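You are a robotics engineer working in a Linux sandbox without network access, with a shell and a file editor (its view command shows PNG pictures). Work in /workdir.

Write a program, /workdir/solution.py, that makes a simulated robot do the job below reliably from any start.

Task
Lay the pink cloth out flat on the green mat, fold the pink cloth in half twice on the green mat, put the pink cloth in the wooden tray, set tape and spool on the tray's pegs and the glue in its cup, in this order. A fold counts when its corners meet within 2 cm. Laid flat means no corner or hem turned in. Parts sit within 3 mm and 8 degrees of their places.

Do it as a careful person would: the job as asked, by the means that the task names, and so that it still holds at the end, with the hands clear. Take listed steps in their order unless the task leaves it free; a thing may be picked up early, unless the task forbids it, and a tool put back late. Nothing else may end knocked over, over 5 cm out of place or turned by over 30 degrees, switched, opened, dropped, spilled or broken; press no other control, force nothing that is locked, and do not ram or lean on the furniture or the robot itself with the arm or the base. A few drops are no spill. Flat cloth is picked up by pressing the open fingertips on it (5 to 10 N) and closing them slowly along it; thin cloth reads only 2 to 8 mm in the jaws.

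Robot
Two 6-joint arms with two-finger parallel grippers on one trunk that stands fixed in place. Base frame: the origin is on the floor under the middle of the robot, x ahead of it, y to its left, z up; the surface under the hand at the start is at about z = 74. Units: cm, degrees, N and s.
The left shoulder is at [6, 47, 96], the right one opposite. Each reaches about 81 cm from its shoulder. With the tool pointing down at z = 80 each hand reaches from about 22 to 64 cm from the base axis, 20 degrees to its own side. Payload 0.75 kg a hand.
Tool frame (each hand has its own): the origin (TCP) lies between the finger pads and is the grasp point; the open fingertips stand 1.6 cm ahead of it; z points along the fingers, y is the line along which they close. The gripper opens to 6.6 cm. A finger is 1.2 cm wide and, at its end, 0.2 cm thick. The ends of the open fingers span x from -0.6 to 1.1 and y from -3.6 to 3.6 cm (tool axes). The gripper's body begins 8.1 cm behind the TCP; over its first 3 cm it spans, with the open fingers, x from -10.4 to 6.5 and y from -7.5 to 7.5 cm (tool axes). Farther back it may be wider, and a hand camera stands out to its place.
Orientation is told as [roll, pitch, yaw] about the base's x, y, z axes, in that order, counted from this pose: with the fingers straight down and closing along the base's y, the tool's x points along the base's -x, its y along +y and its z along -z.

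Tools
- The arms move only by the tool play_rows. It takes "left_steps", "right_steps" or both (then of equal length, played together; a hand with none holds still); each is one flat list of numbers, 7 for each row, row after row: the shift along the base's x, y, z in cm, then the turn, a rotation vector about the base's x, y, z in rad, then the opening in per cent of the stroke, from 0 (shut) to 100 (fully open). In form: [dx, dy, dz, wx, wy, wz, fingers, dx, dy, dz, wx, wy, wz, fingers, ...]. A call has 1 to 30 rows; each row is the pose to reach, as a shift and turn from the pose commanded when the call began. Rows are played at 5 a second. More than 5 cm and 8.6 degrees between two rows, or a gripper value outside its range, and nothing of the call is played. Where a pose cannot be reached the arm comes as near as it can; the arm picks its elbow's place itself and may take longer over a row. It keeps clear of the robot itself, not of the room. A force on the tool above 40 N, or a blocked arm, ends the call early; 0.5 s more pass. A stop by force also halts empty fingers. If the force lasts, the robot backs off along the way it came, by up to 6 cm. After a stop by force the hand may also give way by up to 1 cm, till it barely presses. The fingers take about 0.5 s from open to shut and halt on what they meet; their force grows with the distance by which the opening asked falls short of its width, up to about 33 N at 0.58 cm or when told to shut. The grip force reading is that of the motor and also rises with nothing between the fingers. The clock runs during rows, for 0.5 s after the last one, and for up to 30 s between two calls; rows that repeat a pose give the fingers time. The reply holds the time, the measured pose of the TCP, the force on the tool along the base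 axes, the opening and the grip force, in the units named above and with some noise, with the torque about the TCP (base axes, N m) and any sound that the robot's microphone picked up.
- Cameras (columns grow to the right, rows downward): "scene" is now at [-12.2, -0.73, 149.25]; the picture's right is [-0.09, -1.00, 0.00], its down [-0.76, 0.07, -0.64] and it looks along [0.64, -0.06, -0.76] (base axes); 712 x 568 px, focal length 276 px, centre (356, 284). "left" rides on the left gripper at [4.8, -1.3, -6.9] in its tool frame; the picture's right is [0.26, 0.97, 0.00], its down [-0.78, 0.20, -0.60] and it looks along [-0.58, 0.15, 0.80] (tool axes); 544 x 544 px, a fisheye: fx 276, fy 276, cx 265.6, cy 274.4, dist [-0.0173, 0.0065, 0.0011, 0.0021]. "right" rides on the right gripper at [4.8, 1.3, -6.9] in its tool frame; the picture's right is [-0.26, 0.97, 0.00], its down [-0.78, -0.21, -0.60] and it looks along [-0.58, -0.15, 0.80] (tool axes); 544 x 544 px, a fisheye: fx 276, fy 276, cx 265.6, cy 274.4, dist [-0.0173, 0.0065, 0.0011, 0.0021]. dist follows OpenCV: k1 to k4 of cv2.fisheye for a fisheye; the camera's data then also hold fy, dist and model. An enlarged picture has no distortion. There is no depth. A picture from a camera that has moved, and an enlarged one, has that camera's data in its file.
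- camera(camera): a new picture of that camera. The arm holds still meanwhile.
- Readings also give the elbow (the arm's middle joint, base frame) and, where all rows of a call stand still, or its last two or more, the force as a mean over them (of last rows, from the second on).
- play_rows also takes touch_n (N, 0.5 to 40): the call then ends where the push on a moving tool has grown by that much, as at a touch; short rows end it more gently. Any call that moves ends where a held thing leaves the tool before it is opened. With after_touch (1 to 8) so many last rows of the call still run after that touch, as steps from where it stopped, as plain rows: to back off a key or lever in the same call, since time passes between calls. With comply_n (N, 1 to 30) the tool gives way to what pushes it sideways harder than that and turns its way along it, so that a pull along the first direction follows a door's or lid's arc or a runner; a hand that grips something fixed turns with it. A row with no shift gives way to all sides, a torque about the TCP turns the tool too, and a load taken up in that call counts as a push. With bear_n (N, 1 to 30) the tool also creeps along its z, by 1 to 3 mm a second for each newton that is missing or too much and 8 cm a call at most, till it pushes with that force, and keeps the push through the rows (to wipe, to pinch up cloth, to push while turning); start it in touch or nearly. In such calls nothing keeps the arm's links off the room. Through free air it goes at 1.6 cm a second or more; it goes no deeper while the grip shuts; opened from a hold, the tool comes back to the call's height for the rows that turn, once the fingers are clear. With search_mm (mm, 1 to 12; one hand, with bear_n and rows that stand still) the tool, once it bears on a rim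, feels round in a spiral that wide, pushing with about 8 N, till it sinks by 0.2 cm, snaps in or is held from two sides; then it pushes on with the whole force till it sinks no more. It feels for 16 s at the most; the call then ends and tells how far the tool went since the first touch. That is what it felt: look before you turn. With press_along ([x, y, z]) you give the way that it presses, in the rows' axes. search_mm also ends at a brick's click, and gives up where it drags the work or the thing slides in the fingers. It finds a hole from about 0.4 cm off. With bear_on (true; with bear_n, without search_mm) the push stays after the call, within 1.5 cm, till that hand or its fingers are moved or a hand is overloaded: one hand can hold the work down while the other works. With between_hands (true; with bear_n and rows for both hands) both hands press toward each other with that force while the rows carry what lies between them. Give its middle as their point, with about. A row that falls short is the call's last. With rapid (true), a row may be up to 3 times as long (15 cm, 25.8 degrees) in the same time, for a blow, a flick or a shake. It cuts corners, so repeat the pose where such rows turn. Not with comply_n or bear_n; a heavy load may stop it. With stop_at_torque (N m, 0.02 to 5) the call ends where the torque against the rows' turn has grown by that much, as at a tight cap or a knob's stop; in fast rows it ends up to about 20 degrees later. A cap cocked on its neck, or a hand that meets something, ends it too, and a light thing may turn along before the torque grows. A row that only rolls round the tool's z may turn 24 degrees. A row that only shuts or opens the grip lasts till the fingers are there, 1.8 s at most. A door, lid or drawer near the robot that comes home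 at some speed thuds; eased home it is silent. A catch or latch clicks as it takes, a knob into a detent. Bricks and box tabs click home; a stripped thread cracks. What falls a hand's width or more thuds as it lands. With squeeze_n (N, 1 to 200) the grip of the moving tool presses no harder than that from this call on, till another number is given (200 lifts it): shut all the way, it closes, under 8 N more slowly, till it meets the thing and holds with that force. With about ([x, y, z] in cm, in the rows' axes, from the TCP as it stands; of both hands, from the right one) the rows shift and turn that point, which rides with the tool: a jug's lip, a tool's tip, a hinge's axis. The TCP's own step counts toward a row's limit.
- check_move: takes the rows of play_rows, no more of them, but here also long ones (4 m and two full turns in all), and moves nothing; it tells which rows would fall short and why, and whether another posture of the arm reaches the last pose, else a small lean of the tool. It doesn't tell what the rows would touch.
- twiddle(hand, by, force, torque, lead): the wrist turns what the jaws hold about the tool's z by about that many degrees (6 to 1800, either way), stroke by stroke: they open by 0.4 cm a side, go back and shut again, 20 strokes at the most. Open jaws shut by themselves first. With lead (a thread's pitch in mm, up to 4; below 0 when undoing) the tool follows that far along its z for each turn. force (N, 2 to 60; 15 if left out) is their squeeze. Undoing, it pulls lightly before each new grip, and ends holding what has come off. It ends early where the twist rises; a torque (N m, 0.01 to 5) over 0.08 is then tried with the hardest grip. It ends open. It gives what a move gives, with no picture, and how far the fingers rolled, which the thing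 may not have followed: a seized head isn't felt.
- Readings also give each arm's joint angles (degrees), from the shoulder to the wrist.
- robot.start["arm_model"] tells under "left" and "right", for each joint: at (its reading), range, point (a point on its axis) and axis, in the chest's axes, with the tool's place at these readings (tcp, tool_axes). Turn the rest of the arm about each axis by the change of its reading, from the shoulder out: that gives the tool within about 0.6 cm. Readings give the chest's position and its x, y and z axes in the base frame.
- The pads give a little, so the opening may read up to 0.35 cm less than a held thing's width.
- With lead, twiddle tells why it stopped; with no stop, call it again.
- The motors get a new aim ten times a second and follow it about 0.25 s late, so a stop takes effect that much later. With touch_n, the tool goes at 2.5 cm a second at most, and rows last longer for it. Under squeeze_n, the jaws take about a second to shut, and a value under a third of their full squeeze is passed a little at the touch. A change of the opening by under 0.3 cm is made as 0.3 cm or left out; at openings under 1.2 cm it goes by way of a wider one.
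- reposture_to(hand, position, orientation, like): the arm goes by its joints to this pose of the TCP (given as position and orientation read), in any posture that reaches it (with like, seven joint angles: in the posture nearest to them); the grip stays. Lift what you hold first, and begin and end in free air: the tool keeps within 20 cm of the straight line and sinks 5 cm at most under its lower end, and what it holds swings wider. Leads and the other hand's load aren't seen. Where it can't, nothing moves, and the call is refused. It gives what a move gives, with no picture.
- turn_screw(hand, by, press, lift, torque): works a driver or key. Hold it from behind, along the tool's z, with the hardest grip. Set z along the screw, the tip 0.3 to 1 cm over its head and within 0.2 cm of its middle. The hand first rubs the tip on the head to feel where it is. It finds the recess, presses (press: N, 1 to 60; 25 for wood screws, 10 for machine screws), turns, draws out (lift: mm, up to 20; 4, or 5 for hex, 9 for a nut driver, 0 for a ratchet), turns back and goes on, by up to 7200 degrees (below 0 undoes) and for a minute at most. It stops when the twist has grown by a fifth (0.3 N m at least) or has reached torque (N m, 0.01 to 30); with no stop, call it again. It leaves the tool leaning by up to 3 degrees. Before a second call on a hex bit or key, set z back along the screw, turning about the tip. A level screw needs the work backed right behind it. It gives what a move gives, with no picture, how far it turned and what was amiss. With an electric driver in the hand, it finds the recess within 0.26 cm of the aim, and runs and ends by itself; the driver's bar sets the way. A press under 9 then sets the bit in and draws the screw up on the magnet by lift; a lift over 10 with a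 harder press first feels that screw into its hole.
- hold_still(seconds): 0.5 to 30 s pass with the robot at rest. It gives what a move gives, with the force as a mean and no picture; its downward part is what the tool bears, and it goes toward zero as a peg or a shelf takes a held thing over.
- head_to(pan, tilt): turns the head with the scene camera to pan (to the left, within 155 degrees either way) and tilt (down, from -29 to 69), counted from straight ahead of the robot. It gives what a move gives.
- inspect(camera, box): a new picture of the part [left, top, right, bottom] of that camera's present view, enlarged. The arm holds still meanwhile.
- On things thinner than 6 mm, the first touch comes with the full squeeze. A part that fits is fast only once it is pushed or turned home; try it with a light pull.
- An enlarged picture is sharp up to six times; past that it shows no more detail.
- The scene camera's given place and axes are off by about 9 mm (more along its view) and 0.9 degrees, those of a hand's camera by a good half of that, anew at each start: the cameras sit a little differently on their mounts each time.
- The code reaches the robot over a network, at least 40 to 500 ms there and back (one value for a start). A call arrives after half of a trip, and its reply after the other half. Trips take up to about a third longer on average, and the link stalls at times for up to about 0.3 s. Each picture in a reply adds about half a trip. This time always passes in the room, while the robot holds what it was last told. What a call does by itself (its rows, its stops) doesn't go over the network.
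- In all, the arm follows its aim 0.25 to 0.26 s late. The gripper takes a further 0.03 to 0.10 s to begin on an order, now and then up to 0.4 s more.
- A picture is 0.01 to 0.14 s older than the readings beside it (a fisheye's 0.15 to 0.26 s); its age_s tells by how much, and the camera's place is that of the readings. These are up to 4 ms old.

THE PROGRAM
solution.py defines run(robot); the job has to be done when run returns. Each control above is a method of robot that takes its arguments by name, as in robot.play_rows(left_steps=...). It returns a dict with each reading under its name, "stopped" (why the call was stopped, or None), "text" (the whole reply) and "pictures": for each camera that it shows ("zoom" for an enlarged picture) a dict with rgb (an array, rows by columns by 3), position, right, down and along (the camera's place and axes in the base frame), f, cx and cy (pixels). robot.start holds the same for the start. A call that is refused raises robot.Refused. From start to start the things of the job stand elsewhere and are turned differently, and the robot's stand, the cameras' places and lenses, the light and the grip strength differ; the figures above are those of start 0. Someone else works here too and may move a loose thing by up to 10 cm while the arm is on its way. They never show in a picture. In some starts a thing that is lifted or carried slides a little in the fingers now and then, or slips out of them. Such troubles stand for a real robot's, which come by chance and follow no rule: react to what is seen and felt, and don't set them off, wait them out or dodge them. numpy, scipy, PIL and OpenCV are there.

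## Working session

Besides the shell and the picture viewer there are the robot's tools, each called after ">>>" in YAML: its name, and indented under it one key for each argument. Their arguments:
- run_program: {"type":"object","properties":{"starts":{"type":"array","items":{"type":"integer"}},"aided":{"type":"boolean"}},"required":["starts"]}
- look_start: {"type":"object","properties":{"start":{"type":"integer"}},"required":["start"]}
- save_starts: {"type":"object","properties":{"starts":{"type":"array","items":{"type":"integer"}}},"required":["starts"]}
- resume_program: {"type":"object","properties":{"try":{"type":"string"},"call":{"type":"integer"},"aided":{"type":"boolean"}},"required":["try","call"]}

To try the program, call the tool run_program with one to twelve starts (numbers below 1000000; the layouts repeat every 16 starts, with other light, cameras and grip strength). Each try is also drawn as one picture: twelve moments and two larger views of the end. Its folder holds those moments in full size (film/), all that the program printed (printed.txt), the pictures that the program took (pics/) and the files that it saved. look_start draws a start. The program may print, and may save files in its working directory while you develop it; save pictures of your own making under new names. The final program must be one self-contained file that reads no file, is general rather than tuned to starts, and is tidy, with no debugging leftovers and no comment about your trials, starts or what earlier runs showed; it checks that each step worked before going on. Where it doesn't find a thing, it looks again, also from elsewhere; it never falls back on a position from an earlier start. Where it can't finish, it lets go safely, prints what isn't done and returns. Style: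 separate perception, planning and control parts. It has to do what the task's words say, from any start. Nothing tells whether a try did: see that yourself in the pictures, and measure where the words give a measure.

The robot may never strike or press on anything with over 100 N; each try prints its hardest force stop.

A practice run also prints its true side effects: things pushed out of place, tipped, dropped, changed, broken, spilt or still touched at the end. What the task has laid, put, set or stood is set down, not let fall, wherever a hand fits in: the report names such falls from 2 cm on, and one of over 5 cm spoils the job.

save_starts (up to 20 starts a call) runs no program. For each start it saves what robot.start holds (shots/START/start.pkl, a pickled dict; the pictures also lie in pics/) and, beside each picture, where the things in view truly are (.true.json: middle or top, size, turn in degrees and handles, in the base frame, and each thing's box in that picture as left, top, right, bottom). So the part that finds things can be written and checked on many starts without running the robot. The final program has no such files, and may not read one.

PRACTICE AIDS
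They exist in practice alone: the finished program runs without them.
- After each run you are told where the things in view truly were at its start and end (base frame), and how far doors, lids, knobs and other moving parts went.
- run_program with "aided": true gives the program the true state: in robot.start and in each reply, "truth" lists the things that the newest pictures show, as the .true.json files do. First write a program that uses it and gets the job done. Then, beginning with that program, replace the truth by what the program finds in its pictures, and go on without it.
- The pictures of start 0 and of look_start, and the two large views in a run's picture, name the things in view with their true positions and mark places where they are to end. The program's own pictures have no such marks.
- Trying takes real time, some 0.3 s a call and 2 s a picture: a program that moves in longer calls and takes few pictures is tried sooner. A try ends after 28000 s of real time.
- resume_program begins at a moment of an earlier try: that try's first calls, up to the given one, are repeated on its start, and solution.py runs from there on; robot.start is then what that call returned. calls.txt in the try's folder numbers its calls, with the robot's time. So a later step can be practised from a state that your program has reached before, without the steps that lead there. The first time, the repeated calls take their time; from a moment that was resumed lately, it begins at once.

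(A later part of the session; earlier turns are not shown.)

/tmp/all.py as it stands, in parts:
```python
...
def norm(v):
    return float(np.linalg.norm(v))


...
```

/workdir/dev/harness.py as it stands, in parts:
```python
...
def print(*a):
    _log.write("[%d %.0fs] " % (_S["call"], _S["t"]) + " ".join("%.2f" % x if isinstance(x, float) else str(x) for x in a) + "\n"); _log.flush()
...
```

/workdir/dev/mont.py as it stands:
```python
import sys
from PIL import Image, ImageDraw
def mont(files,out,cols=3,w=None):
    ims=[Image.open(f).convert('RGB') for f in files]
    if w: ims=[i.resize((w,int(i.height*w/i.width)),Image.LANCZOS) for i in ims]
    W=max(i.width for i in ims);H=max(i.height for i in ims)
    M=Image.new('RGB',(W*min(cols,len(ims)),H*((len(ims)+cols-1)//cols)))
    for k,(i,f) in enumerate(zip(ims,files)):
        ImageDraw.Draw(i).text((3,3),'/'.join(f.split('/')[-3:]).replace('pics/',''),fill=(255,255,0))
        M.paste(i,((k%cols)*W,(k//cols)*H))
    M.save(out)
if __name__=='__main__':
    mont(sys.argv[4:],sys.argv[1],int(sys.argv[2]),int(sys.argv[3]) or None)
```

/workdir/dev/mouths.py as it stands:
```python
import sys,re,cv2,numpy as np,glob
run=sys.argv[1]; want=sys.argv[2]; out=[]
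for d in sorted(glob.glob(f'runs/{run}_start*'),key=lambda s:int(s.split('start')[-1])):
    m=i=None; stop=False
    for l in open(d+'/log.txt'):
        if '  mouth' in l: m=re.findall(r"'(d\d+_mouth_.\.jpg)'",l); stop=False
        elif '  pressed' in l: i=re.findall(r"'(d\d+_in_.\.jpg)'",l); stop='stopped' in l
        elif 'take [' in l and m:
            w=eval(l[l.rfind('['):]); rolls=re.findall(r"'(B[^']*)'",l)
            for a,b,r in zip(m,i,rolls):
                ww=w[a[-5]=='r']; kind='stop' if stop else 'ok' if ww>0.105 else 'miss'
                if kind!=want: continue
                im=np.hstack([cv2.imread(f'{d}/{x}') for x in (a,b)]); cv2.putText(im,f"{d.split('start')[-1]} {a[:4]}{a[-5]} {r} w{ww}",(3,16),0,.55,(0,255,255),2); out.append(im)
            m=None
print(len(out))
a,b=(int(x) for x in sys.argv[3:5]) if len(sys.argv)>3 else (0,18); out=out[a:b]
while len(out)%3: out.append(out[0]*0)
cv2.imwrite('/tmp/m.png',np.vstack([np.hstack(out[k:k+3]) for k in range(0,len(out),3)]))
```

View /tmp/m.png

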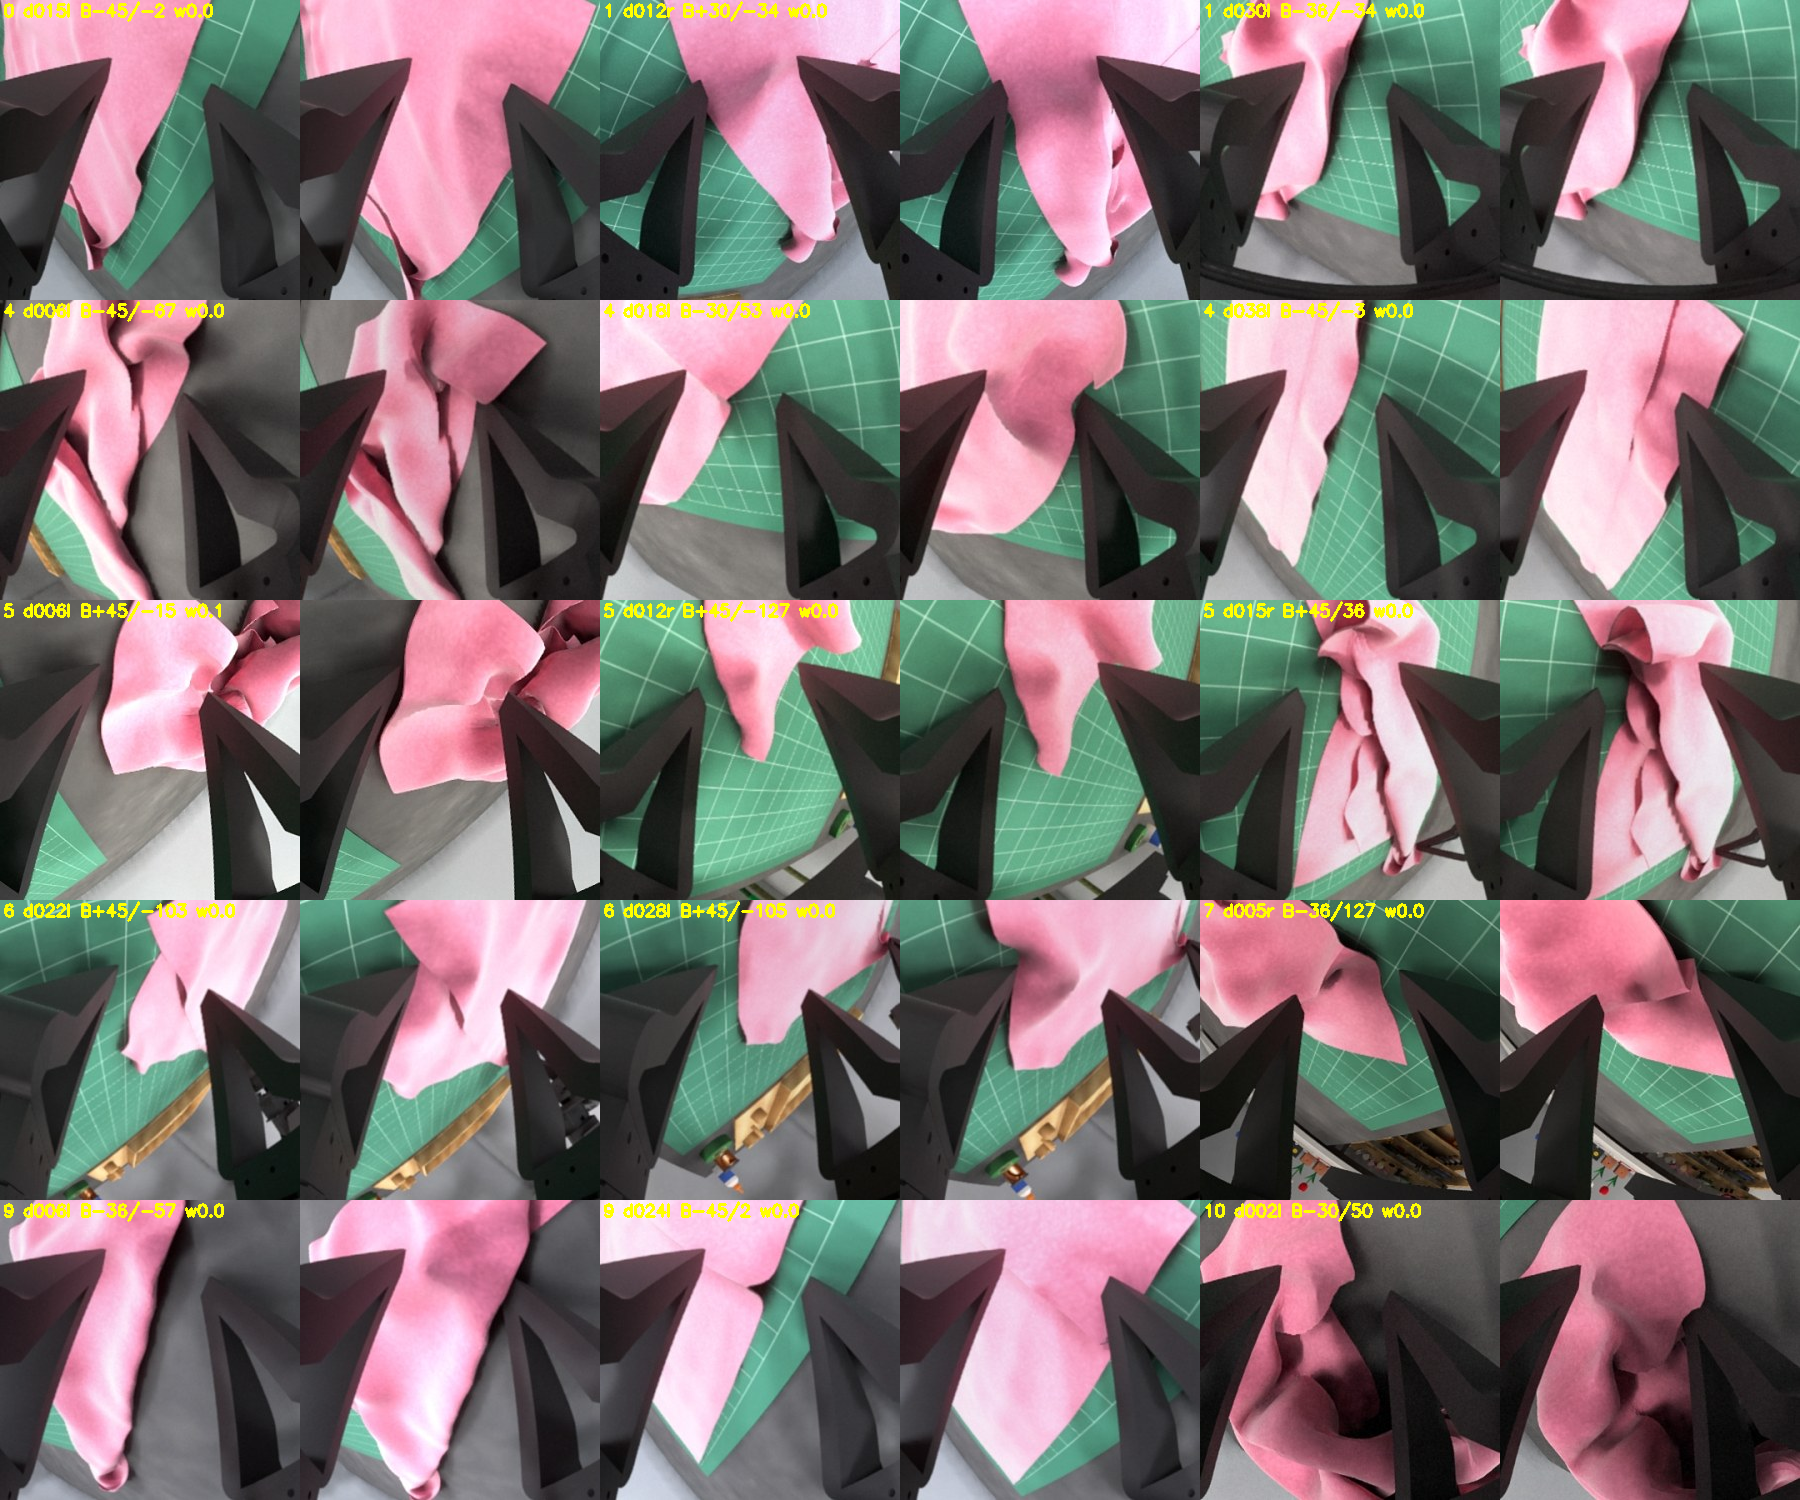

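```bash
cd /workdir; python3 dev/mouths.py 118 ok 0 18; cp /tmp/m.png /tmp/m1.png; python3 - <<'EOF'
import re,glob,numpy as np
for d in sorted(glob.glob('/workdir/runs/118_start*'),key=lambda s:int(s.split('start')[-1])):
    m=None
    for l in open(d+'/log.txt'):
        if '  mouth' in l:
            m=eval(l[l.find('[(' ):l.find(')]')+2].replace('array','np.array')); 
        elif '  pressed' in l:
            p=eval(l[l.find("[('"):l.find(')]')+2].replace('array','np.array')); stop='stopped' in l
        elif 'take [' in l and m:
            w=eval(l[l.rfind('['):]); rolls=re.findall(r"'(B[^']*)'",l)
            for a,b,r in zip(m,p,rolls):
                sh=np.array([6,47 if a[0]=='l' else -47]); az=np.degrees(np.arctan2(*(a[1][:2]-sh)[::-1])); roll,head=map(float,r[1:].split('/')); way=head+np.sign(roll)*90
                print(d.split('start')[-1],a[0],r,'rel %4.0f r %2.0f'%((way-az+180)%360-180,np.linalg.norm(a[1][:2]-sh)),'moved %.1f z %.2f->%.2f'%(np.linalg.norm((b[1]-a[1])[:2]),a[1][2],b[1][2]),'F',b[2].round(),'w',w[a[0]=='r'],'STOP'*stop)
            m=None
EOF
```

```text
84
0 l B-30/192 rel  132 r 49 moved 2.1 z 75.40->75.11 F [  9. -13.   5.] w 0.19 
0 r B+45/-3 rel   41 r 47 moved 3.7 z 76.35->75.82 F [-6. -4.  6.] w 0.15 
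0 l B-45/-6 rel  -62 r 51 moved 3.6 z 76.45->75.68 F [-8.  5.  7.] w 0.15 
0 r B+45/-14 rel   38 r 50 moved 3.8 z 76.45->75.83 F [-9. -6.  7.] w 0.15 
0 l B-45/-2 rel  -44 r 50 moved 3.9 z 76.41->76.02 F [-6.  4.  5.] w 0.0 
0 r B+45/2 rel   59 r 41 moved 4.0 z 76.35->75.93 F [-3. -2.  2.] w 0.15 
0 l B-45/-2 rel  -44 r 50 moved 4.0 z 76.58->75.94 F [-6.  5.  4.] w 0.15 
0 r B+45/-3 rel   53 r 40 moved 4.2 z 76.53->75.90 F [-3. -1. -1.] w 0.15 
0 l B-45/0 rel  -44 r 49 moved 4.0 z 76.48->75.95 F [-6.  5.  5.] w 0.19 
0 r B+45/-3 rel   49 r 39 moved 3.7 z 76.52->75.85 F [-8. -6. 10.] w 0.15 
1 l B-45/175 rel  115 r 45 moved 1.7 z 76.48->75.74 F [  1. -11.   4.] w 0.17 
1 l B-45/155 rel  101 r 44 moved 4.0 z 75.86->75.81 F [ 2. -2. -0.] w 0.17 
1 r B+45/-117 rel  -86 r 54 moved 4.4 z 75.95->75.74 F [ 2.  6. -2.] w 0.22 
1 r B+30/-34 rel   11 r 58 moved 3.7 z 75.94->75.51 F [-7. -7.  6.] w 0.0 
1 l B-45/6 rel  -42 r 51 moved 3.8 z 76.29->75.99 F [-9.  8. 11.] w 0.13 
1 r B+36/16 rel   76 r 56 moved 4.4 z 75.95->75.83 F [-9. -4.  4.] w 0.17 
1 l B-45/-27 rel  -61 r 51 moved 4.1 z 76.66->76.05 F [-6.  9.  8.] w 0.27 
1 r B+45/-1 rel   47 r 63 moved 3.9 z 76.34->75.95 F [-10.  -7.   2.] w 0.2 
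1 l B-36/-34 rel  -86 r 58 moved 1.6 z 76.10->75.77 F [ 9. -1.  0.] w 0.0 
1 l B-45/-7 rel  -56 r 57 moved 3.8 z 76.34->76.00 F [-8.  6.  4.] w 0.21 
1 r B+36/-60 rel  -22 r 63 moved 3.8 z 76.19->75.56 F [ -7. -10.   4.] w 0.22 
1 r B-45/114 rel  -38 r 67 moved 3.6 z 76.31->75.70 F [ -6. -13.   5.] w 0.11 
1 l B-45/84 rel   42 r 55 moved 4.2 z 76.04->76.04 F [-8.  8.  9.] w 0.14 
2 l B-45/152 rel   98 r 47 moved 1.3 z 76.17->75.64 F [ -2. -12.   7.] w 0.18 
2 r B+45/-1 rel   43 r 47 moved 3.7 z 76.40->75.87 F [-6. -6.  7.] w 0.14 
2 r B-45/126 rel  -13 r 58 moved 0.8 z 76.38->75.76 F [ 2.  3. -1.] w 0.14 STOP
2 l B-36/97 rel   67 r 53 moved 4.0 z 75.73->75.68 F [-4.  8.  6.] w 0.17 
2 r B+30/-45 rel   -7 r 56 moved 3.5 z 76.01->75.23 F [-6. -9.  5.] w 0.15 
2 l B-45/76 rel   30 r 48 moved 0.6 z 76.31->75.79 F [ 0. -0.  2.] w 0.0 STOP
2 r B+45/-1 rel   48 r 49 moved 3.9 z 76.39->75.87 F [-6. -5.  7.] w 0.15 
2 l B+36/-123 rel   16 r 53 moved 0.2 z 76.05->75.72 F [ 0. -4.  0.] w 0.2 STOP
2 r B+36/-66 rel  -38 r 66 moved 3.7 z 75.56->75.33 F [ -6. -12.   5.] w 0.15 
2 l B-45/17 rel  -27 r 52 moved 3.3 z 76.35->76.03 F [-5.  5.  6.] w 0.18 
2 r B+30/-34 rel   10 r 59 moved 3.6 z 75.97->75.26 F [-8. -9.  5.] w 0.15 
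3 l B-45/162 rel  101 r 53 moved 1.6 z 76.17->75.64 F [  8. -14.   5.] w 0.16 
3 r B+45/-5 rel   32 r 51 moved 0.8 z 76.41->75.92 F [ 2.  3. -2.] w 0.2 STOP
3 r B+45/-99 rel  -58 r 60 moved 4.0 z 76.00->75.96 F [ -7. -10.   6.] w 0.18 
3 l B-45/-3 rel  -55 r 50 moved 4.0 z 76.44->75.85 F [-4.  2.  4.] w 0.18 
3 r B+45/18 rel   72 r 51 moved 4.3 z 76.32->75.87 F [-7. -4.  3.] w 0.16 
3 l B-45/3 rel  -37 r 47 moved 0.2 z 76.28->76.04 F [0. 0. 1.] w 0.0 STOP
3 r B+45/2 rel   67 r 57 moved 4.6 z 76.25->75.61 F [-12.  -4.   6.] w 0.18 
3 l B-45/6 rel  -30 r 59 moved 3.8 z 76.29->75.90 F [-9.  8.  8.] w 0.14 
3 r B+45/-100 rel  -63 r 49 moved 4.1 z 76.27->76.07 F [-2. -6.  4.] w 0.24 
3 r B+30/-51 rel   -2 r 61 moved 4.0 z 75.94->75.35 F [-10.  -8.   4.] w 1.24 
4 l B-45/165 rel  110 r 40 moved 2.7 z 76.36->75.68 F [ 2. -6.  1.] w 0.18 
4 l B-45/-67 rel -142 r 43 moved 2.8 z 76.31->75.66 F [12.  1.  3.] w 0.0 
4 l B-45/128 rel   75 r 43 moved 2.8 z 76.30->75.64 F [-6. -5.  8.] w 0.22 
4 r B+45/-7 rel   40 r 58 moved 3.6 z 76.51->75.81 F [-6. -6.  5.] w 0.14 
4 l B-45/18 rel  -24 r 51 moved 0.5 z 76.40->75.94 F [ 3. -1.  1.] w 0.0 STOP
4 l B-30/53 rel   13 r 52 moved 3.8 z 75.85->75.42 F [-4.  5.  7.] w 0.0 
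4 l B-45/0 rel  -56 r 50 moved 2.3 z 76.49->75.75 F [-12.  13.  10.] w 0.14 
4 r B+45/0 rel   53 r 51 moved 3.7 z 76.42->75.83 F [-10.  -6.   9.] w 0.18 
4 l B-45/-3 rel  -46 r 42 moved 0.5 z 76.41->75.75 F [-1.  3.  3.] w 0.14 STOP
4 r B+45/-2 rel   42 r 40 moved 3.0 z 76.57->75.82 F [2. 2. 0.] w 0.14 STOP
4 l B-45/-3 rel  -39 r 50 moved 4.0 z 76.28->76.03 F [-3.  4.  8.] w 0.0 
4 l B-45/-2 rel  -38 r 51 moved 4.0 z 76.54->75.95 F [-5.  8.  8.] w 0.18 
5 l B+45/-15 rel  116 r 37 moved 2.4 z 76.09->75.63 F [ 1. -8.  2.] w 0.1 
5 l B-30/26 rel  -33 r 30 moved 3.6 z 75.96->75.60 F [-3.  2.  4.] w 0.16 
5 r B+45/-127 rel  -94 r 55 moved 0.7 z 76.03->75.98 F [-2. 12.  4.] w 0.0 
5 r B+45/36 rel   80 r 58 moved 2.0 z 76.21->75.83 F [ 7.  3. -1.] w 0.0 
5 r B+30/-47 rel   -3 r 57 moved 3.7 z 75.84->75.38 F [-8. -6.  5.] w 0.16 
5 l B-45/16 rel  -32 r 49 moved 4.1 z 76.46->75.96 F [-8.  7. 11.] w 0.16 
5 r B+30/-40 rel    6 r 56 moved 3.6 z 75.90->75.36 F [-8. -8.  7.] w 0.16 
6 l B-36/178 rel  120 r 49 moved 1.6 z 76.04->75.40 F [  5. -14.   5.] w 0.21 
6 r B+30/-27 rel   12 r 55 moved 3.3 z 75.98->75.28 F [-5. -7.  6.] w 0.15 
6 r B+45/-57 rel  -22 r 59 moved 0.5 z 76.36->75.73 F [ 2.  4. -2.] w 0.0 STOP
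6 r B+45/28 rel   91 r 58 moved 0.8 z 76.05->75.99 F [12. -6.  5.] w 0.15 
6 l B-45/90 rel   52 r 50 moved 4.1 z 76.04->75.90 F [-5.  6.  7.] w 0.16 
6 l B+45/-103 rel   36 r 59 moved 3.8 z 76.37->75.87 F [-6.  8.  7.] w 0.0 
6 l B-30/53 rel    5 r 58 moved 3.8 z 75.94->75.41 F [-7.  6.  2.] w 0.97 
6 l B+45/-105 rel   48 r 63 moved 3.6 z 76.24->75.80 F [-4. 12.  6.] w 0.0 
6 l B-45/5 rel  -44 r 47 moved 4.0 z 76.23->76.04 F [-5.  6.  8.] w 0.18 
6 l B-36/50 rel    9 r 59 moved 3.6 z 75.99->75.58 F [-6.  6.  7.] w 0.21 
7 l B-30/201 rel  137 r 48 moved 2.0 z 75.16->75.08 F [ 11. -12.   5.] w 1.07 
7 r B-36/127 rel  -19 r 51 moved 3.8 z 76.20->75.56 F [ -5. -10.   8.] w 0.0 
7 r B+36/-66 rel  -25 r 62 moved 3.4 z 75.97->75.51 F [-8. -8.  4.] w 0.18 
7 l B-45/-10 rel  -62 r 57 moved 3.4 z 76.18->75.88 F [-8.  6.  5.] w 0.16 
7 l B-45/-20 rel  -83 r 58 moved 0.0 z 76.79->75.81 F [-12.   2.   2.] w 0.13 STOP
7 r B+45/-18 rel   32 r 53 moved 0.5 z 76.28->75.90 F [-2. -2.  3.] w 0.16 STOP
7 l B-45/3 rel  -36 r 47 moved 0.6 z 76.37->75.92 F [0. 0. 3.] w 0.0 STOP
7 r B+45/4 rel   57 r 38 moved 0.2 z 76.42->75.92 F [ 3.  1. -1.] w 0.13 STOP
8 l B-45/32 rel  -29 r 47 moved 0.5 z 76.46->75.81 F [-0.  0.  3.] w 0.0 STOP
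8 l B-36/166 rel  110 r 52 moved 0.5 z 75.77->75.34 F [  5. -14.   5.] w 0.15 
8 r B+36/-112 rel  -78 r 49 moved 4.0 z 76.08->75.66 F [-1. -1.  2.] w 0.19 
8 r B+30/-41 rel    0 r 58 moved 3.6 z 75.97->75.37 F [-7. -9.  3.] w 0.12 
8 l B-45/4 rel  -44 r 49 moved 3.6 z 76.41->75.91 F [-10.   8.   9.] w 0.15 
8 r B+45/10 rel   64 r 46 moved 3.8 z 76.23->75.91 F [-9. -6.  8.] w 0.12 
8 l B-45/-4 rel  -48 r 49 moved 0.9 z 76.35->75.74 F [0. 1. 2.] w 0.15 STOP
8 r B+45/-5 rel   46 r 38 moved 2.5 z 76.52->75.92 F [ 1. -0.  2.] w 0.12 STOP
8 l B-45/-5 rel  -47 r 49 moved 0.0 z 76.42->75.93 F [-1.  2.  4.] w 0.0 STOP
8 r B+45/0 rel   53 r 38 moved 0.4 z 76.45->75.93 F [-0.  1.  1.] w 0.0 STOP
8 l B-45/-2 rel  -44 r 48 moved 0.1 z 76.49->75.84 F [-0.  2.  3.] w 0.0 STOP
8 r B+45/-2 rel   50 r 38 moved 1.9 z 76.45->75.94 F [ 4.  4. -2.] w 0.12 STOP
8 l B-45/-1 rel  -42 r 48 moved 3.8 z 76.43->75.97 F [-6.  6.  8.] w 0.15 
8 r B+45/-3 rel   48 r 38 moved 3.8 z 76.41->76.00 F [-2. -1. -3.] w 0.15 
8 l B-45/-14 rel  -53 r 51 moved 4.0 z 76.48->75.98 F [-4.  4.  5.] w 0.15 
8 l B-45/-11 rel  -49 r 50 moved 3.9 z 76.38->75.98 F [-7.  9.  9.] w 0.22 
8 l B-45/-6 rel  -41 r 49 moved 3.9 z 76.37->76.05 F [-4.  4.  4.] w 0.19 
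8 l B-45/0 rel  -34 r 50 moved 3.5 z 76.42->75.97 F [-5.  5.  4.] w 0.22 
9 l B-45/193 rel  125 r 47 moved 1.8 z 76.26->75.64 F [  6. -11.   4.] w 0.19 
9 l B-36/-57 rel -136 r 47 moved 2.5 z 76.06->75.37 F [10.  3.  4.] w 0.0 
9 l B-45/175 rel  116 r 47 moved 1.6 z 76.33->75.66 F [  3. -12.   4.] w 0.22 
9 r B+45/4 rel   49 r 58 moved 3.9 z 76.38->75.96 F [-10.  -9.   8.] w 0.15 
9 l B-30/45 rel    6 r 55 moved 3.7 z 75.84->75.45 F [-7.  7.  6.] w 0.15 
9 l B-45/-1 rel  -54 r 49 moved 1.3 z 76.44->75.80 F [-15.  21.   9.] w 0.15 
9 r B+45/3 rel   56 r 49 moved 4.1 z 76.37->75.99 F [-5. -4.  7.] w 0.12 
9 l B-45/2 rel  -40 r 44 moved 3.8 z 76.40->76.16 F [-4.  4.  7.] w 0.0 
9 r B+45/2 rel   51 r 40 moved 4.0 z 76.41->76.02 F [-5. -2.  4.] w 0.15 
9 l B-45/2 rel  -41 r 45 moved 3.7 z 76.55->76.33 F [-4.  4.  4.] w 0.15 
9 r B+45/0 rel   48 r 40 moved 3.6 z 76.53->76.18 F [-4. -4.  3.] w 0.15 
10 l B-30/50 rel  -12 r 52 moved 3.4 z 75.91->75.24 F [-12.   7.  10.] w 0.0 
10 l B-45/31 rel  -50 r 44 moved 0.7 z 76.43->75.79 F [ 4. -1. -1.] w 0.22 STOP
10 r B+45/43 rel   89 r 50 moved 4.9 z 76.39->75.93 F [2. 4. 2.] w 0.18 
10 l B-30/41 rel   -4 r 56 moved 3.6 z 75.86->75.39 F [-7.  9.  5.] w 0.18 
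10 l B-45/-3 rel  -60 r 48 moved 3.9 z 76.33->75.76 F [-6.  5.  7.] w 0.18 
10 r B+45/0 rel   49 r 51 moved 3.9 z 76.31->75.99 F [-6. -4.  6.] w 0.0 
10 l B-45/9 rel  -47 r 48 moved 3.8 z 76.58->75.85 F [-3.  1.  0.] w 0.18 
10 r B+45/0 rel   49 r 52 moved 4.1 z 76.45->75.92 F [-8. -4.  6.] w 0.18 
10 l B-45/0 rel  -43 r 46 moved 0.9 z 76.42->75.73 F [-0.  3.  4.] w 0.19 STOP
10 r B+45/0 rel   50 r 39 moved 3.1 z 76.41->76.21 F [ 3.  2. -1.] w 0.18 STOP
10 l B-45/-5 rel  -49 r 46 moved 1.4 z 76.54->75.82 F [-1.  3.  5.] w 0.0 STOP
10 r B+45/-5 rel   44 r 39 moved 0.1 z 76.38->75.85 F [-2. -1.  2.] w 0.0 STOP
11 l B-45/166 rel  111 r 42 moved 2.9 z 76.38->75.67 F [ 2. -2. -2.] w 0.0 
11 l B-45/113 rel   45 r 33 moved 4.1 z 76.47->75.49 F [-5.  2.  8.] w 0.29 
11 l B-45/40 rel  -23 r 57 moved 9.2 z 82.28->78.90 F [10. -4. -3.] w 0.0 
11 l B-45/37 rel  -33 r 45 moved 2.7 z 86.50->84.39 F [-5.  2.  1.] w 0.0 
11 l B-45/37 rel  -36 r 47 moved 2.3 z 80.80->78.87 F [-8.  3.  1.] w 0.0 
11 l B-45/36 rel  -36 r 48 moved 1.4 z 80.02->78.01 F [-6.  2.  3.] w 0.0 
11 l B-45/35 rel  -37 r 47 moved 1.6 z 81.08->79.25 F [-6.  2.  2.] w 0.0 
11 l B-45/36 rel  -35 r 46 moved 2.0 z 79.23->77.51 F [-7.  2.  2.] w 0.0 
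11 l B-45/31 rel  -40 r 46 moved 1.8 z 75.24->74.21 F [-7.  3.  5.] w 0.22 
11 l B-45/-32 rel  -82 r 51 moved 2.8 z 80.27->77.64 F [-0.  0.  2.] w 0.22 
11 l B+36/-119 rel    4 r 47 moved 0.1 z 79.46->79.02 F [-3.  2.  2.] w 0.0 
11 l B-45/132 rel   75 r 25 moved 0.0 z 82.40->82.41 F [-1.  4.  1.] w 0.0 
```

View /tmp/m1.png

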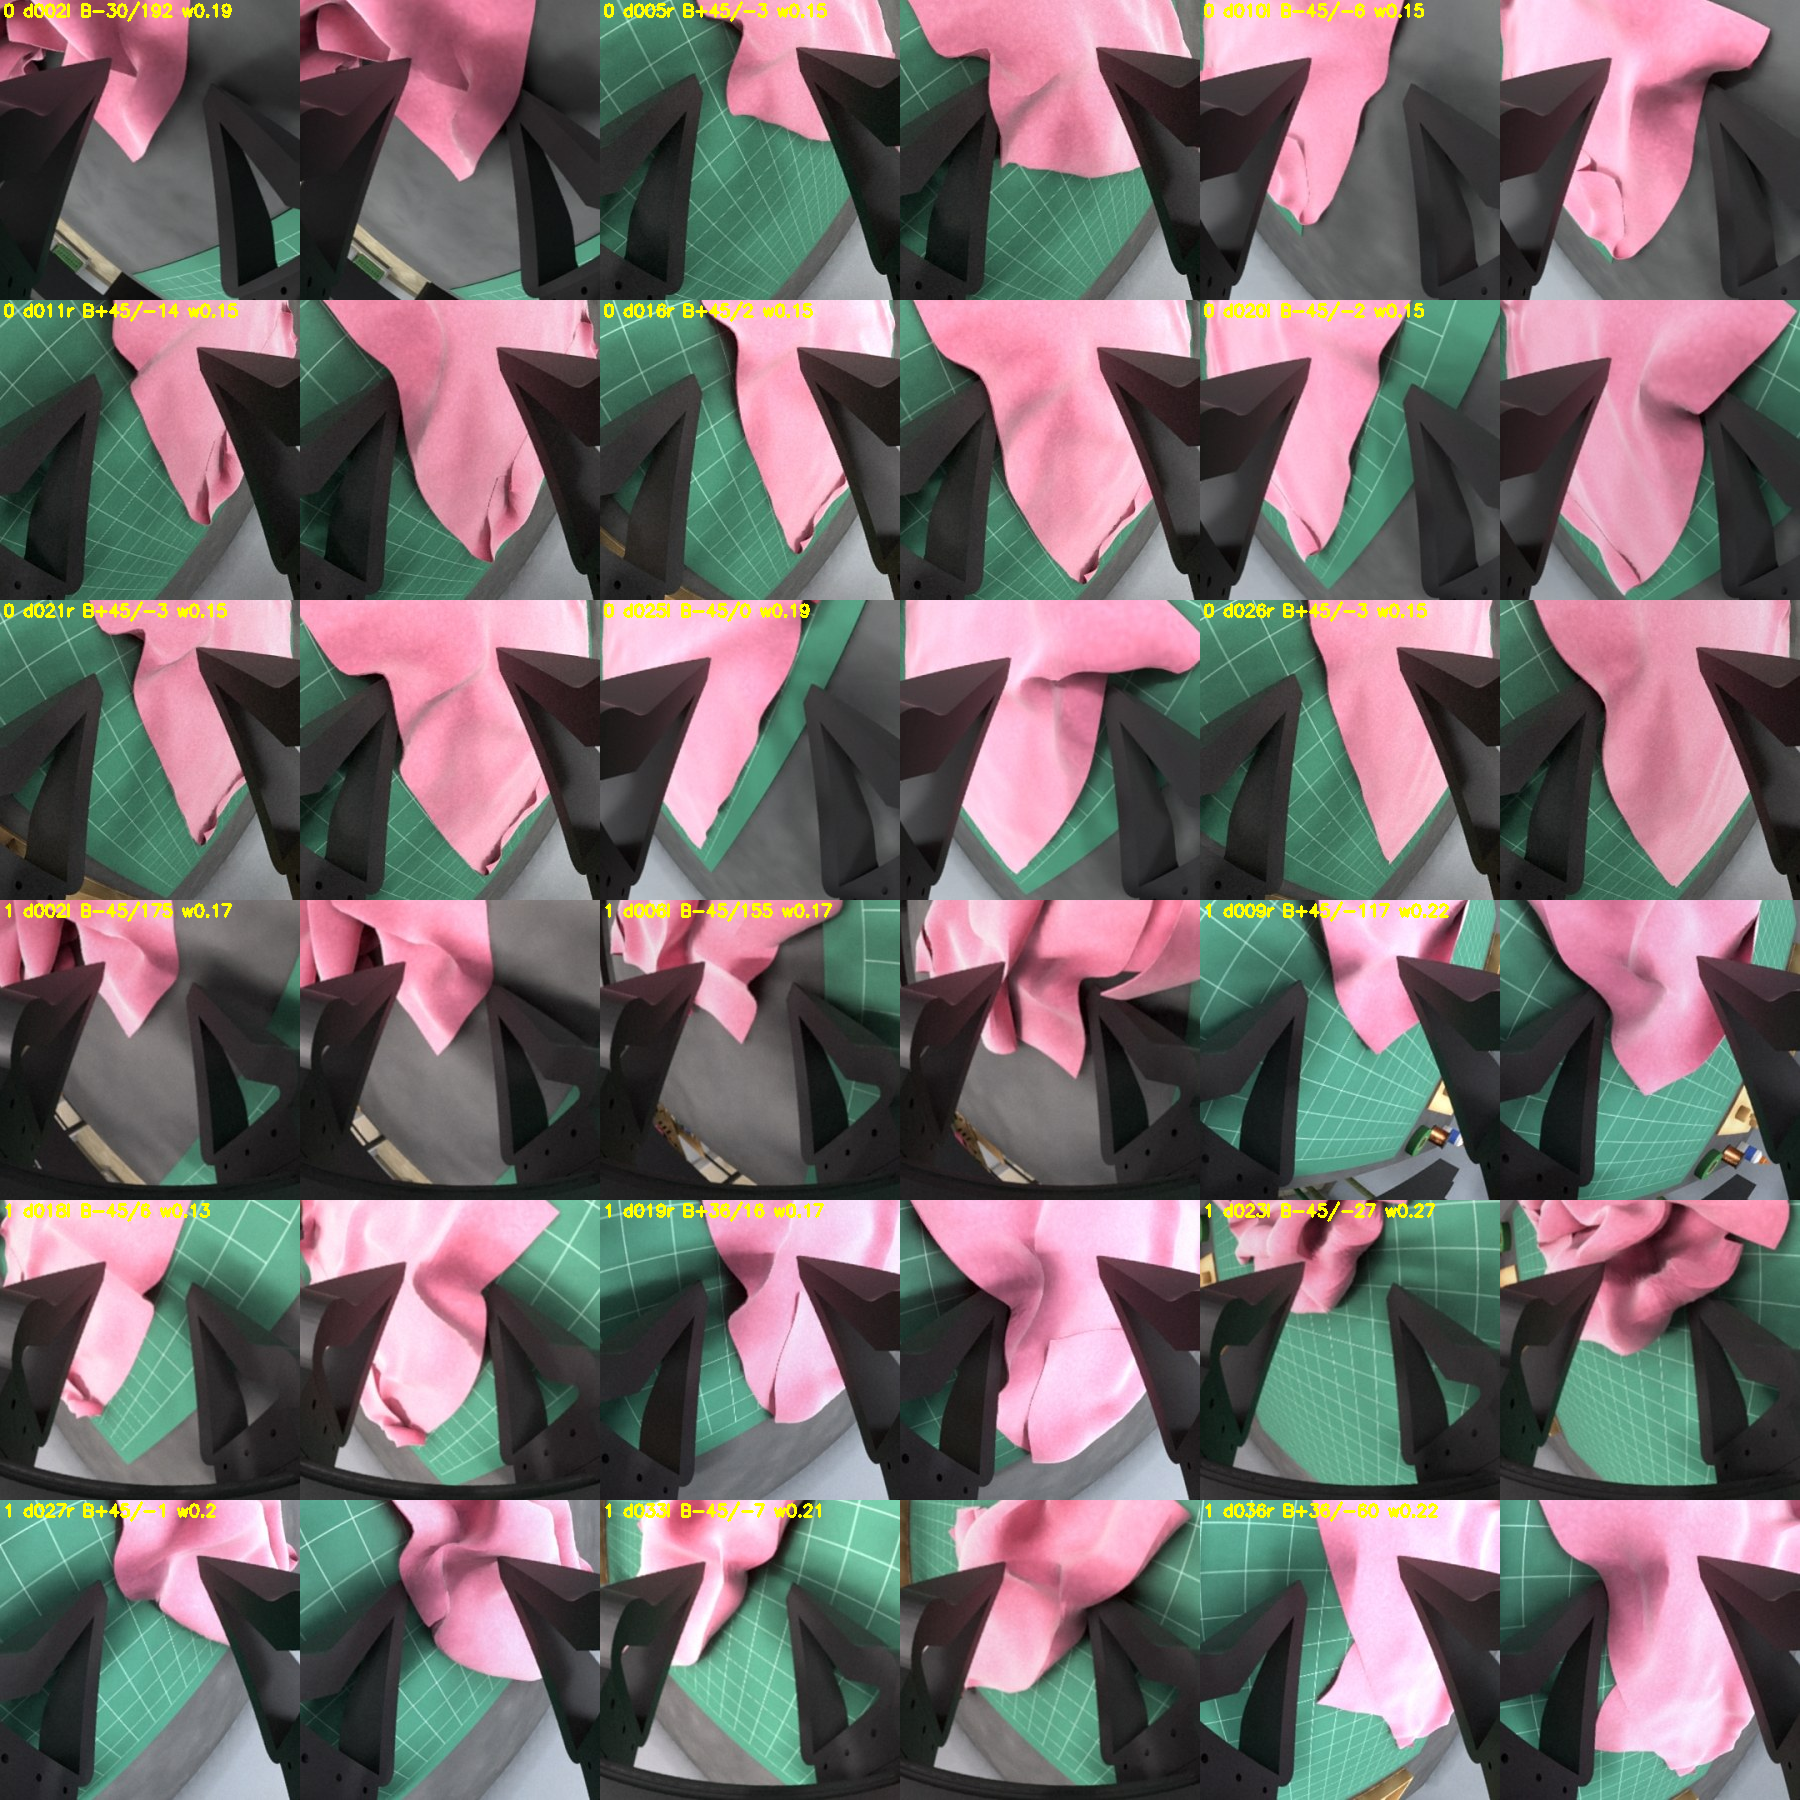

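```bash
cd /workdir; grep -n "folded?\|take \[" runs/118_start4/log.txt | tail -9 | cut -c1-330; ls runs/118_start4/*.jpg | tail -32 | head -22 | xargs -n1 basename | tr '\n' ' '; echo; sed -n 1,32p runs/118_start11/log.txt | cut -c1-260; python3 dev/mont.py /tmp/m.png 4 440 runs/118_start4/d03[1-7]*.jpg runs/118_start11/d00{4,7,8,9}*.jpg runs/118_start11/d011*.jpg
```

```text
38:[131 276s]   take [('left', 'P', array([41.5 ,  6.07]), -47, 0, 7.2)] -> True [0.25, 0.11]
48:[154 329s]   take [('left', 'B-45/0', array([46.83, 16.07]), -90, 0, 0.5), ('right', 'B+45/0', array([ 46.07, -14.24]), 90, 0, 0.3)] -> True [0.14, 0.18]
58:[179 382s]   take [('left', 'B-45/-3', array([34.34, 13.29]), -93, 0, 0.3), ('right', 'B+45/-2', array([ 33.13, -15.94]), 87, 0, 0.3)] -> True [0.14, 0.14]
62:[191 402s]   folded? 1 flaw 0.42 cover 0.505 sides [17.52 35.42 17.47 35.09] diag [39.34 39.37] dents [0.13 0.14 0.13 0.2 ] cham [0.18 0.3  0.25 0.35] ext 20.7 mid [45.83 -2.46] TRUE gap 6.5 far-near L [ 6.2 -0.3  0.5] R [6.5 0.  0.2]
65:[198 422s]   folded? 1 flaw 0.70 cover 0.502 sides [35.7  17.4  35.38 17.33] diag [39.73 39.38] dents [0.17 0.2  0.01 0.16] cham [0.45 0.8  0.19 0.06] ext 21.7 mid [46.4  -2.96] TRUE gap 6.6 far-near L [0.5 6.2 0.5] R [0.2 6.6 0.2]
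68:[211 450s]   take [('left', 'B-45/-3', array([34.56,  4.17]), -94, 0, 0.3)] -> False [0.0, 0.0]
71:[216 457s]   folded? 1 flaw 0.50 cover 0.498 sides [34.84 17.23 35.5  17.52] diag [39.75 38.69] dents [0.18 0.23 0.19 0.21] cham [0.43 0.8  0.48 0.18] ext 21.7 mid [46.61 -3.11] TRUE gap 6.6 far-near L [1.  6.2 0.6] R [0.2 6.6 0.2]
74:[229 484s]   take [('left', 'B-45/-2', array([35.24,  1.9 ]), -93, 0, 0.3)] -> True [0.18, 6.19]
81:[240 502s]   folded? 1 flaw 1.01 cover 0.484 sides [35.14 15.68 35.25 17.78] diag [39.45 38.46] dents [0.68 0.16 0.08 0.11] cham [0.65 0.82 0.16 0.25] ext 21.0 mid [46.02 -3.31] TRUE gap 6.2 far-near L [ 0.3  4.6 -0.2] R [0.6 6.2 0.2]
d024_mouth_r.jpg d025_in_l.jpg d026_in_r.jpg d027_scene.jpg d028_scene.jpg d029_mouth_l.jpg d030_mouth_r.jpg d031_in_l.jpg d032_in_r.jpg d033_scene.jpg d034_zoom.jpg d035_zoom.jpg d036_scene.jpg d037_scene.jpg d038_mouth_l.jpg d039_in_l.jpg d040_scene.jpg d041_mouth_l.jpg d042_in_l.jpg d043_scene.jpg d044_mouth_r.jpg d045_in_r.jpg 
[20 32s] SURVEY Frame(origin=array([ 51.53, -42.9 ]), yaw=np.float64(-0.4304802793020927)) [('tape', array([-9.12, -0.53]), ([24.5, -34.2, 74.8], 0)), ('spool', array([-8.89, -2.68]), ([24.7, -44.7, 76.0], 0)), ('glue', array([ 0.09, -8.85]), ([33.7, -58.9, 78
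[20 32s] calibrated Frame(origin=array([44.67, -6.1 ]), yaw=-0.3451447905941123) [ 0.67 -1.1 ] [5, 5] {'left': 0.0, 'right': 0.0}
[21 32s]   look d001_scene.jpg cover 0.30 [[36.2, 46.3, 74.1], [37.0, 36.9, 74.1], [33.9, 26.6, 74.8], [50.1, 39.8, 74.1]] 0.25
[21 32s] STAGE find_diagonal [6.59, 6.59]
[29 54s]      mouth [('l', array([40.53, 22.95, 76.38]), array([ 3.5, -2.9, -3. ]))] [array([1.  , 4.11])] ['d002_mouth_l.jpg']
[31 59s]      pressed None [('l', array([41.27, 25.78, 75.67]), array([ 2. , -2.3, -1.6]))] ['d003_in_l.jpg']
[34 65s]   take [('left', 'B-45/166', array([40.48, 25.37]), 257, 0, 0.3)] -> False [0.0, 6.59]
[39 77s]   look d004_scene.jpg cover 0.30 [[36.2, 46.3, 74.1], [37.0, 36.9, 74.1], [34.5, 30.2, 74.1], [50.1, 39.8, 74.1]] 0.24
[47 97s]      mouth [('l', array([36.79, 34.77, 76.47]), array([ 1.6, -3.9, -6.6]))] [array([ 4.11, -0.58])] ['d005_mouth_l.jpg']
[49 103s]      pressed None [('l', array([40.87, 34.31, 75.49]), array([-4.8,  1.8,  8.3]))] ['d006_in_l.jpg']
[52 113s]   take [('left', 'B-45/113', array([39.11, 33.51]), -7, 0, 4.4)] -> True [0.29, 6.59]
[52 113s] STAGE trail [0.29, 6.59]
[57 124s]   look d007_scene.jpg cover 0.25 [[45.5, 19.5, 74.1], [54.9, 25.1, 75.7], [47.8, 17.3, 74.4], [50.8, 36.2, 74.1]] 0.24
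[60 128s]   look d008_scene.jpg cover 0.26 [[45.5, 19.5, 74.1], [54.8, 25.3, 75.4], [47.8, 17.2, 74.5], [50.8, 36.2, 74.1]] 0.24
[68 140s]      mouth [('l', array([56.84, 21.35, 82.28]), array([16. , -8.4, -2.1]))] [array([-6.04,  7.34])] ['d009_mouth_l.jpg']
[70 147s]      pressed None [('l', array([51.06, 28.56, 78.9 ]), array([10. , -4.3, -3.1]))] ['d010_in_l.jpg']
[73 152s]   take [('left', 'B-45/40', array([53.03, 32.67]), -50, 0, 0.8)] -> False [0.0, 6.59]
[77 155s]   look d011_scene.jpg cover 0.20 [[45.3, 19.6, 74.1], [54.6, 25.6, 75.1], [47.8, 17.0, 74.6], [50.8, 36.2, 74.1]] 0.24
[79 157s] spreading: the cloth has been moved
[82 161s]   look d012_scene.jpg cover 0.26 [[45.2, 19.6, 74.1], [54.6, 25.6, 75.1], [47.8, 17.0, 74.6], [50.8, 36.1, 74.1]] 0.24
[82 161s] STAGE find_diagonal [6.19, 6.19]
[90 175s]      mouth [('l', array([48.51, 31.35, 86.5 ]), array([ 3.7, -2.9,  0.7]))] [array([ 2.04, -2.01])] ['d013_mouth_l.jpg']
[92 180s]      pressed None [('l', array([50.33, 29.39, 84.39]), array([-5.1,  2.2,  0.7]))] ['d014_in_l.jpg']
[95 184s]   take [('left', 'B-45/37', array([52.57, 32.98]), -53, 0, 0.2)] -> False [0.0, 6.19]
[99 188s]   look d015_scene.jpg cover 0.25 [[45.2, 19.6, 74.1], [54.6, 25.6, 75.1], [47.8, 17.0, 74.6], [50.8, 36.1, 74.1]] 0.24
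[101 190s] spreading: the cloth has been moved
[104 194s]   look d016_scene.jpg cover 0.26 [[45.2, 19.6, 74.1], [54.6, 25.6, 75.1], [47.8, 17.0, 74.6], [50.8, 36.1, 74.1]] 0.24
[104 194s] STAGE find_diagonal [6.19, 6.19]
[112 209s]      mouth [('l', array([51.2 , 32.91, 80.8 ]), array([ 6.3, -2.1,  0.1]))] [array([ 1.92, -1.68])] ['d017_mouth_l.jpg']
[114 214s]      pressed None [('l', array([52.95, 31.4 , 78.87]), array([-7.8,  2.8,  0.7]))] ['d018_in_l.jpg']
[117 218s]   take [('left', 'B-45/37', array([52.57, 32.93]), -52, 0, 0.4)] -> False [0.0, 6.19]
[121 222s]   look d019_scene.jpg cover 0.23 [[45.2, 19.6, 74.1], [54.6, 25.6, 75.1], [47.8, 17.0, 74.6], [50.8, 36.1, 74.1]] 0.24
```

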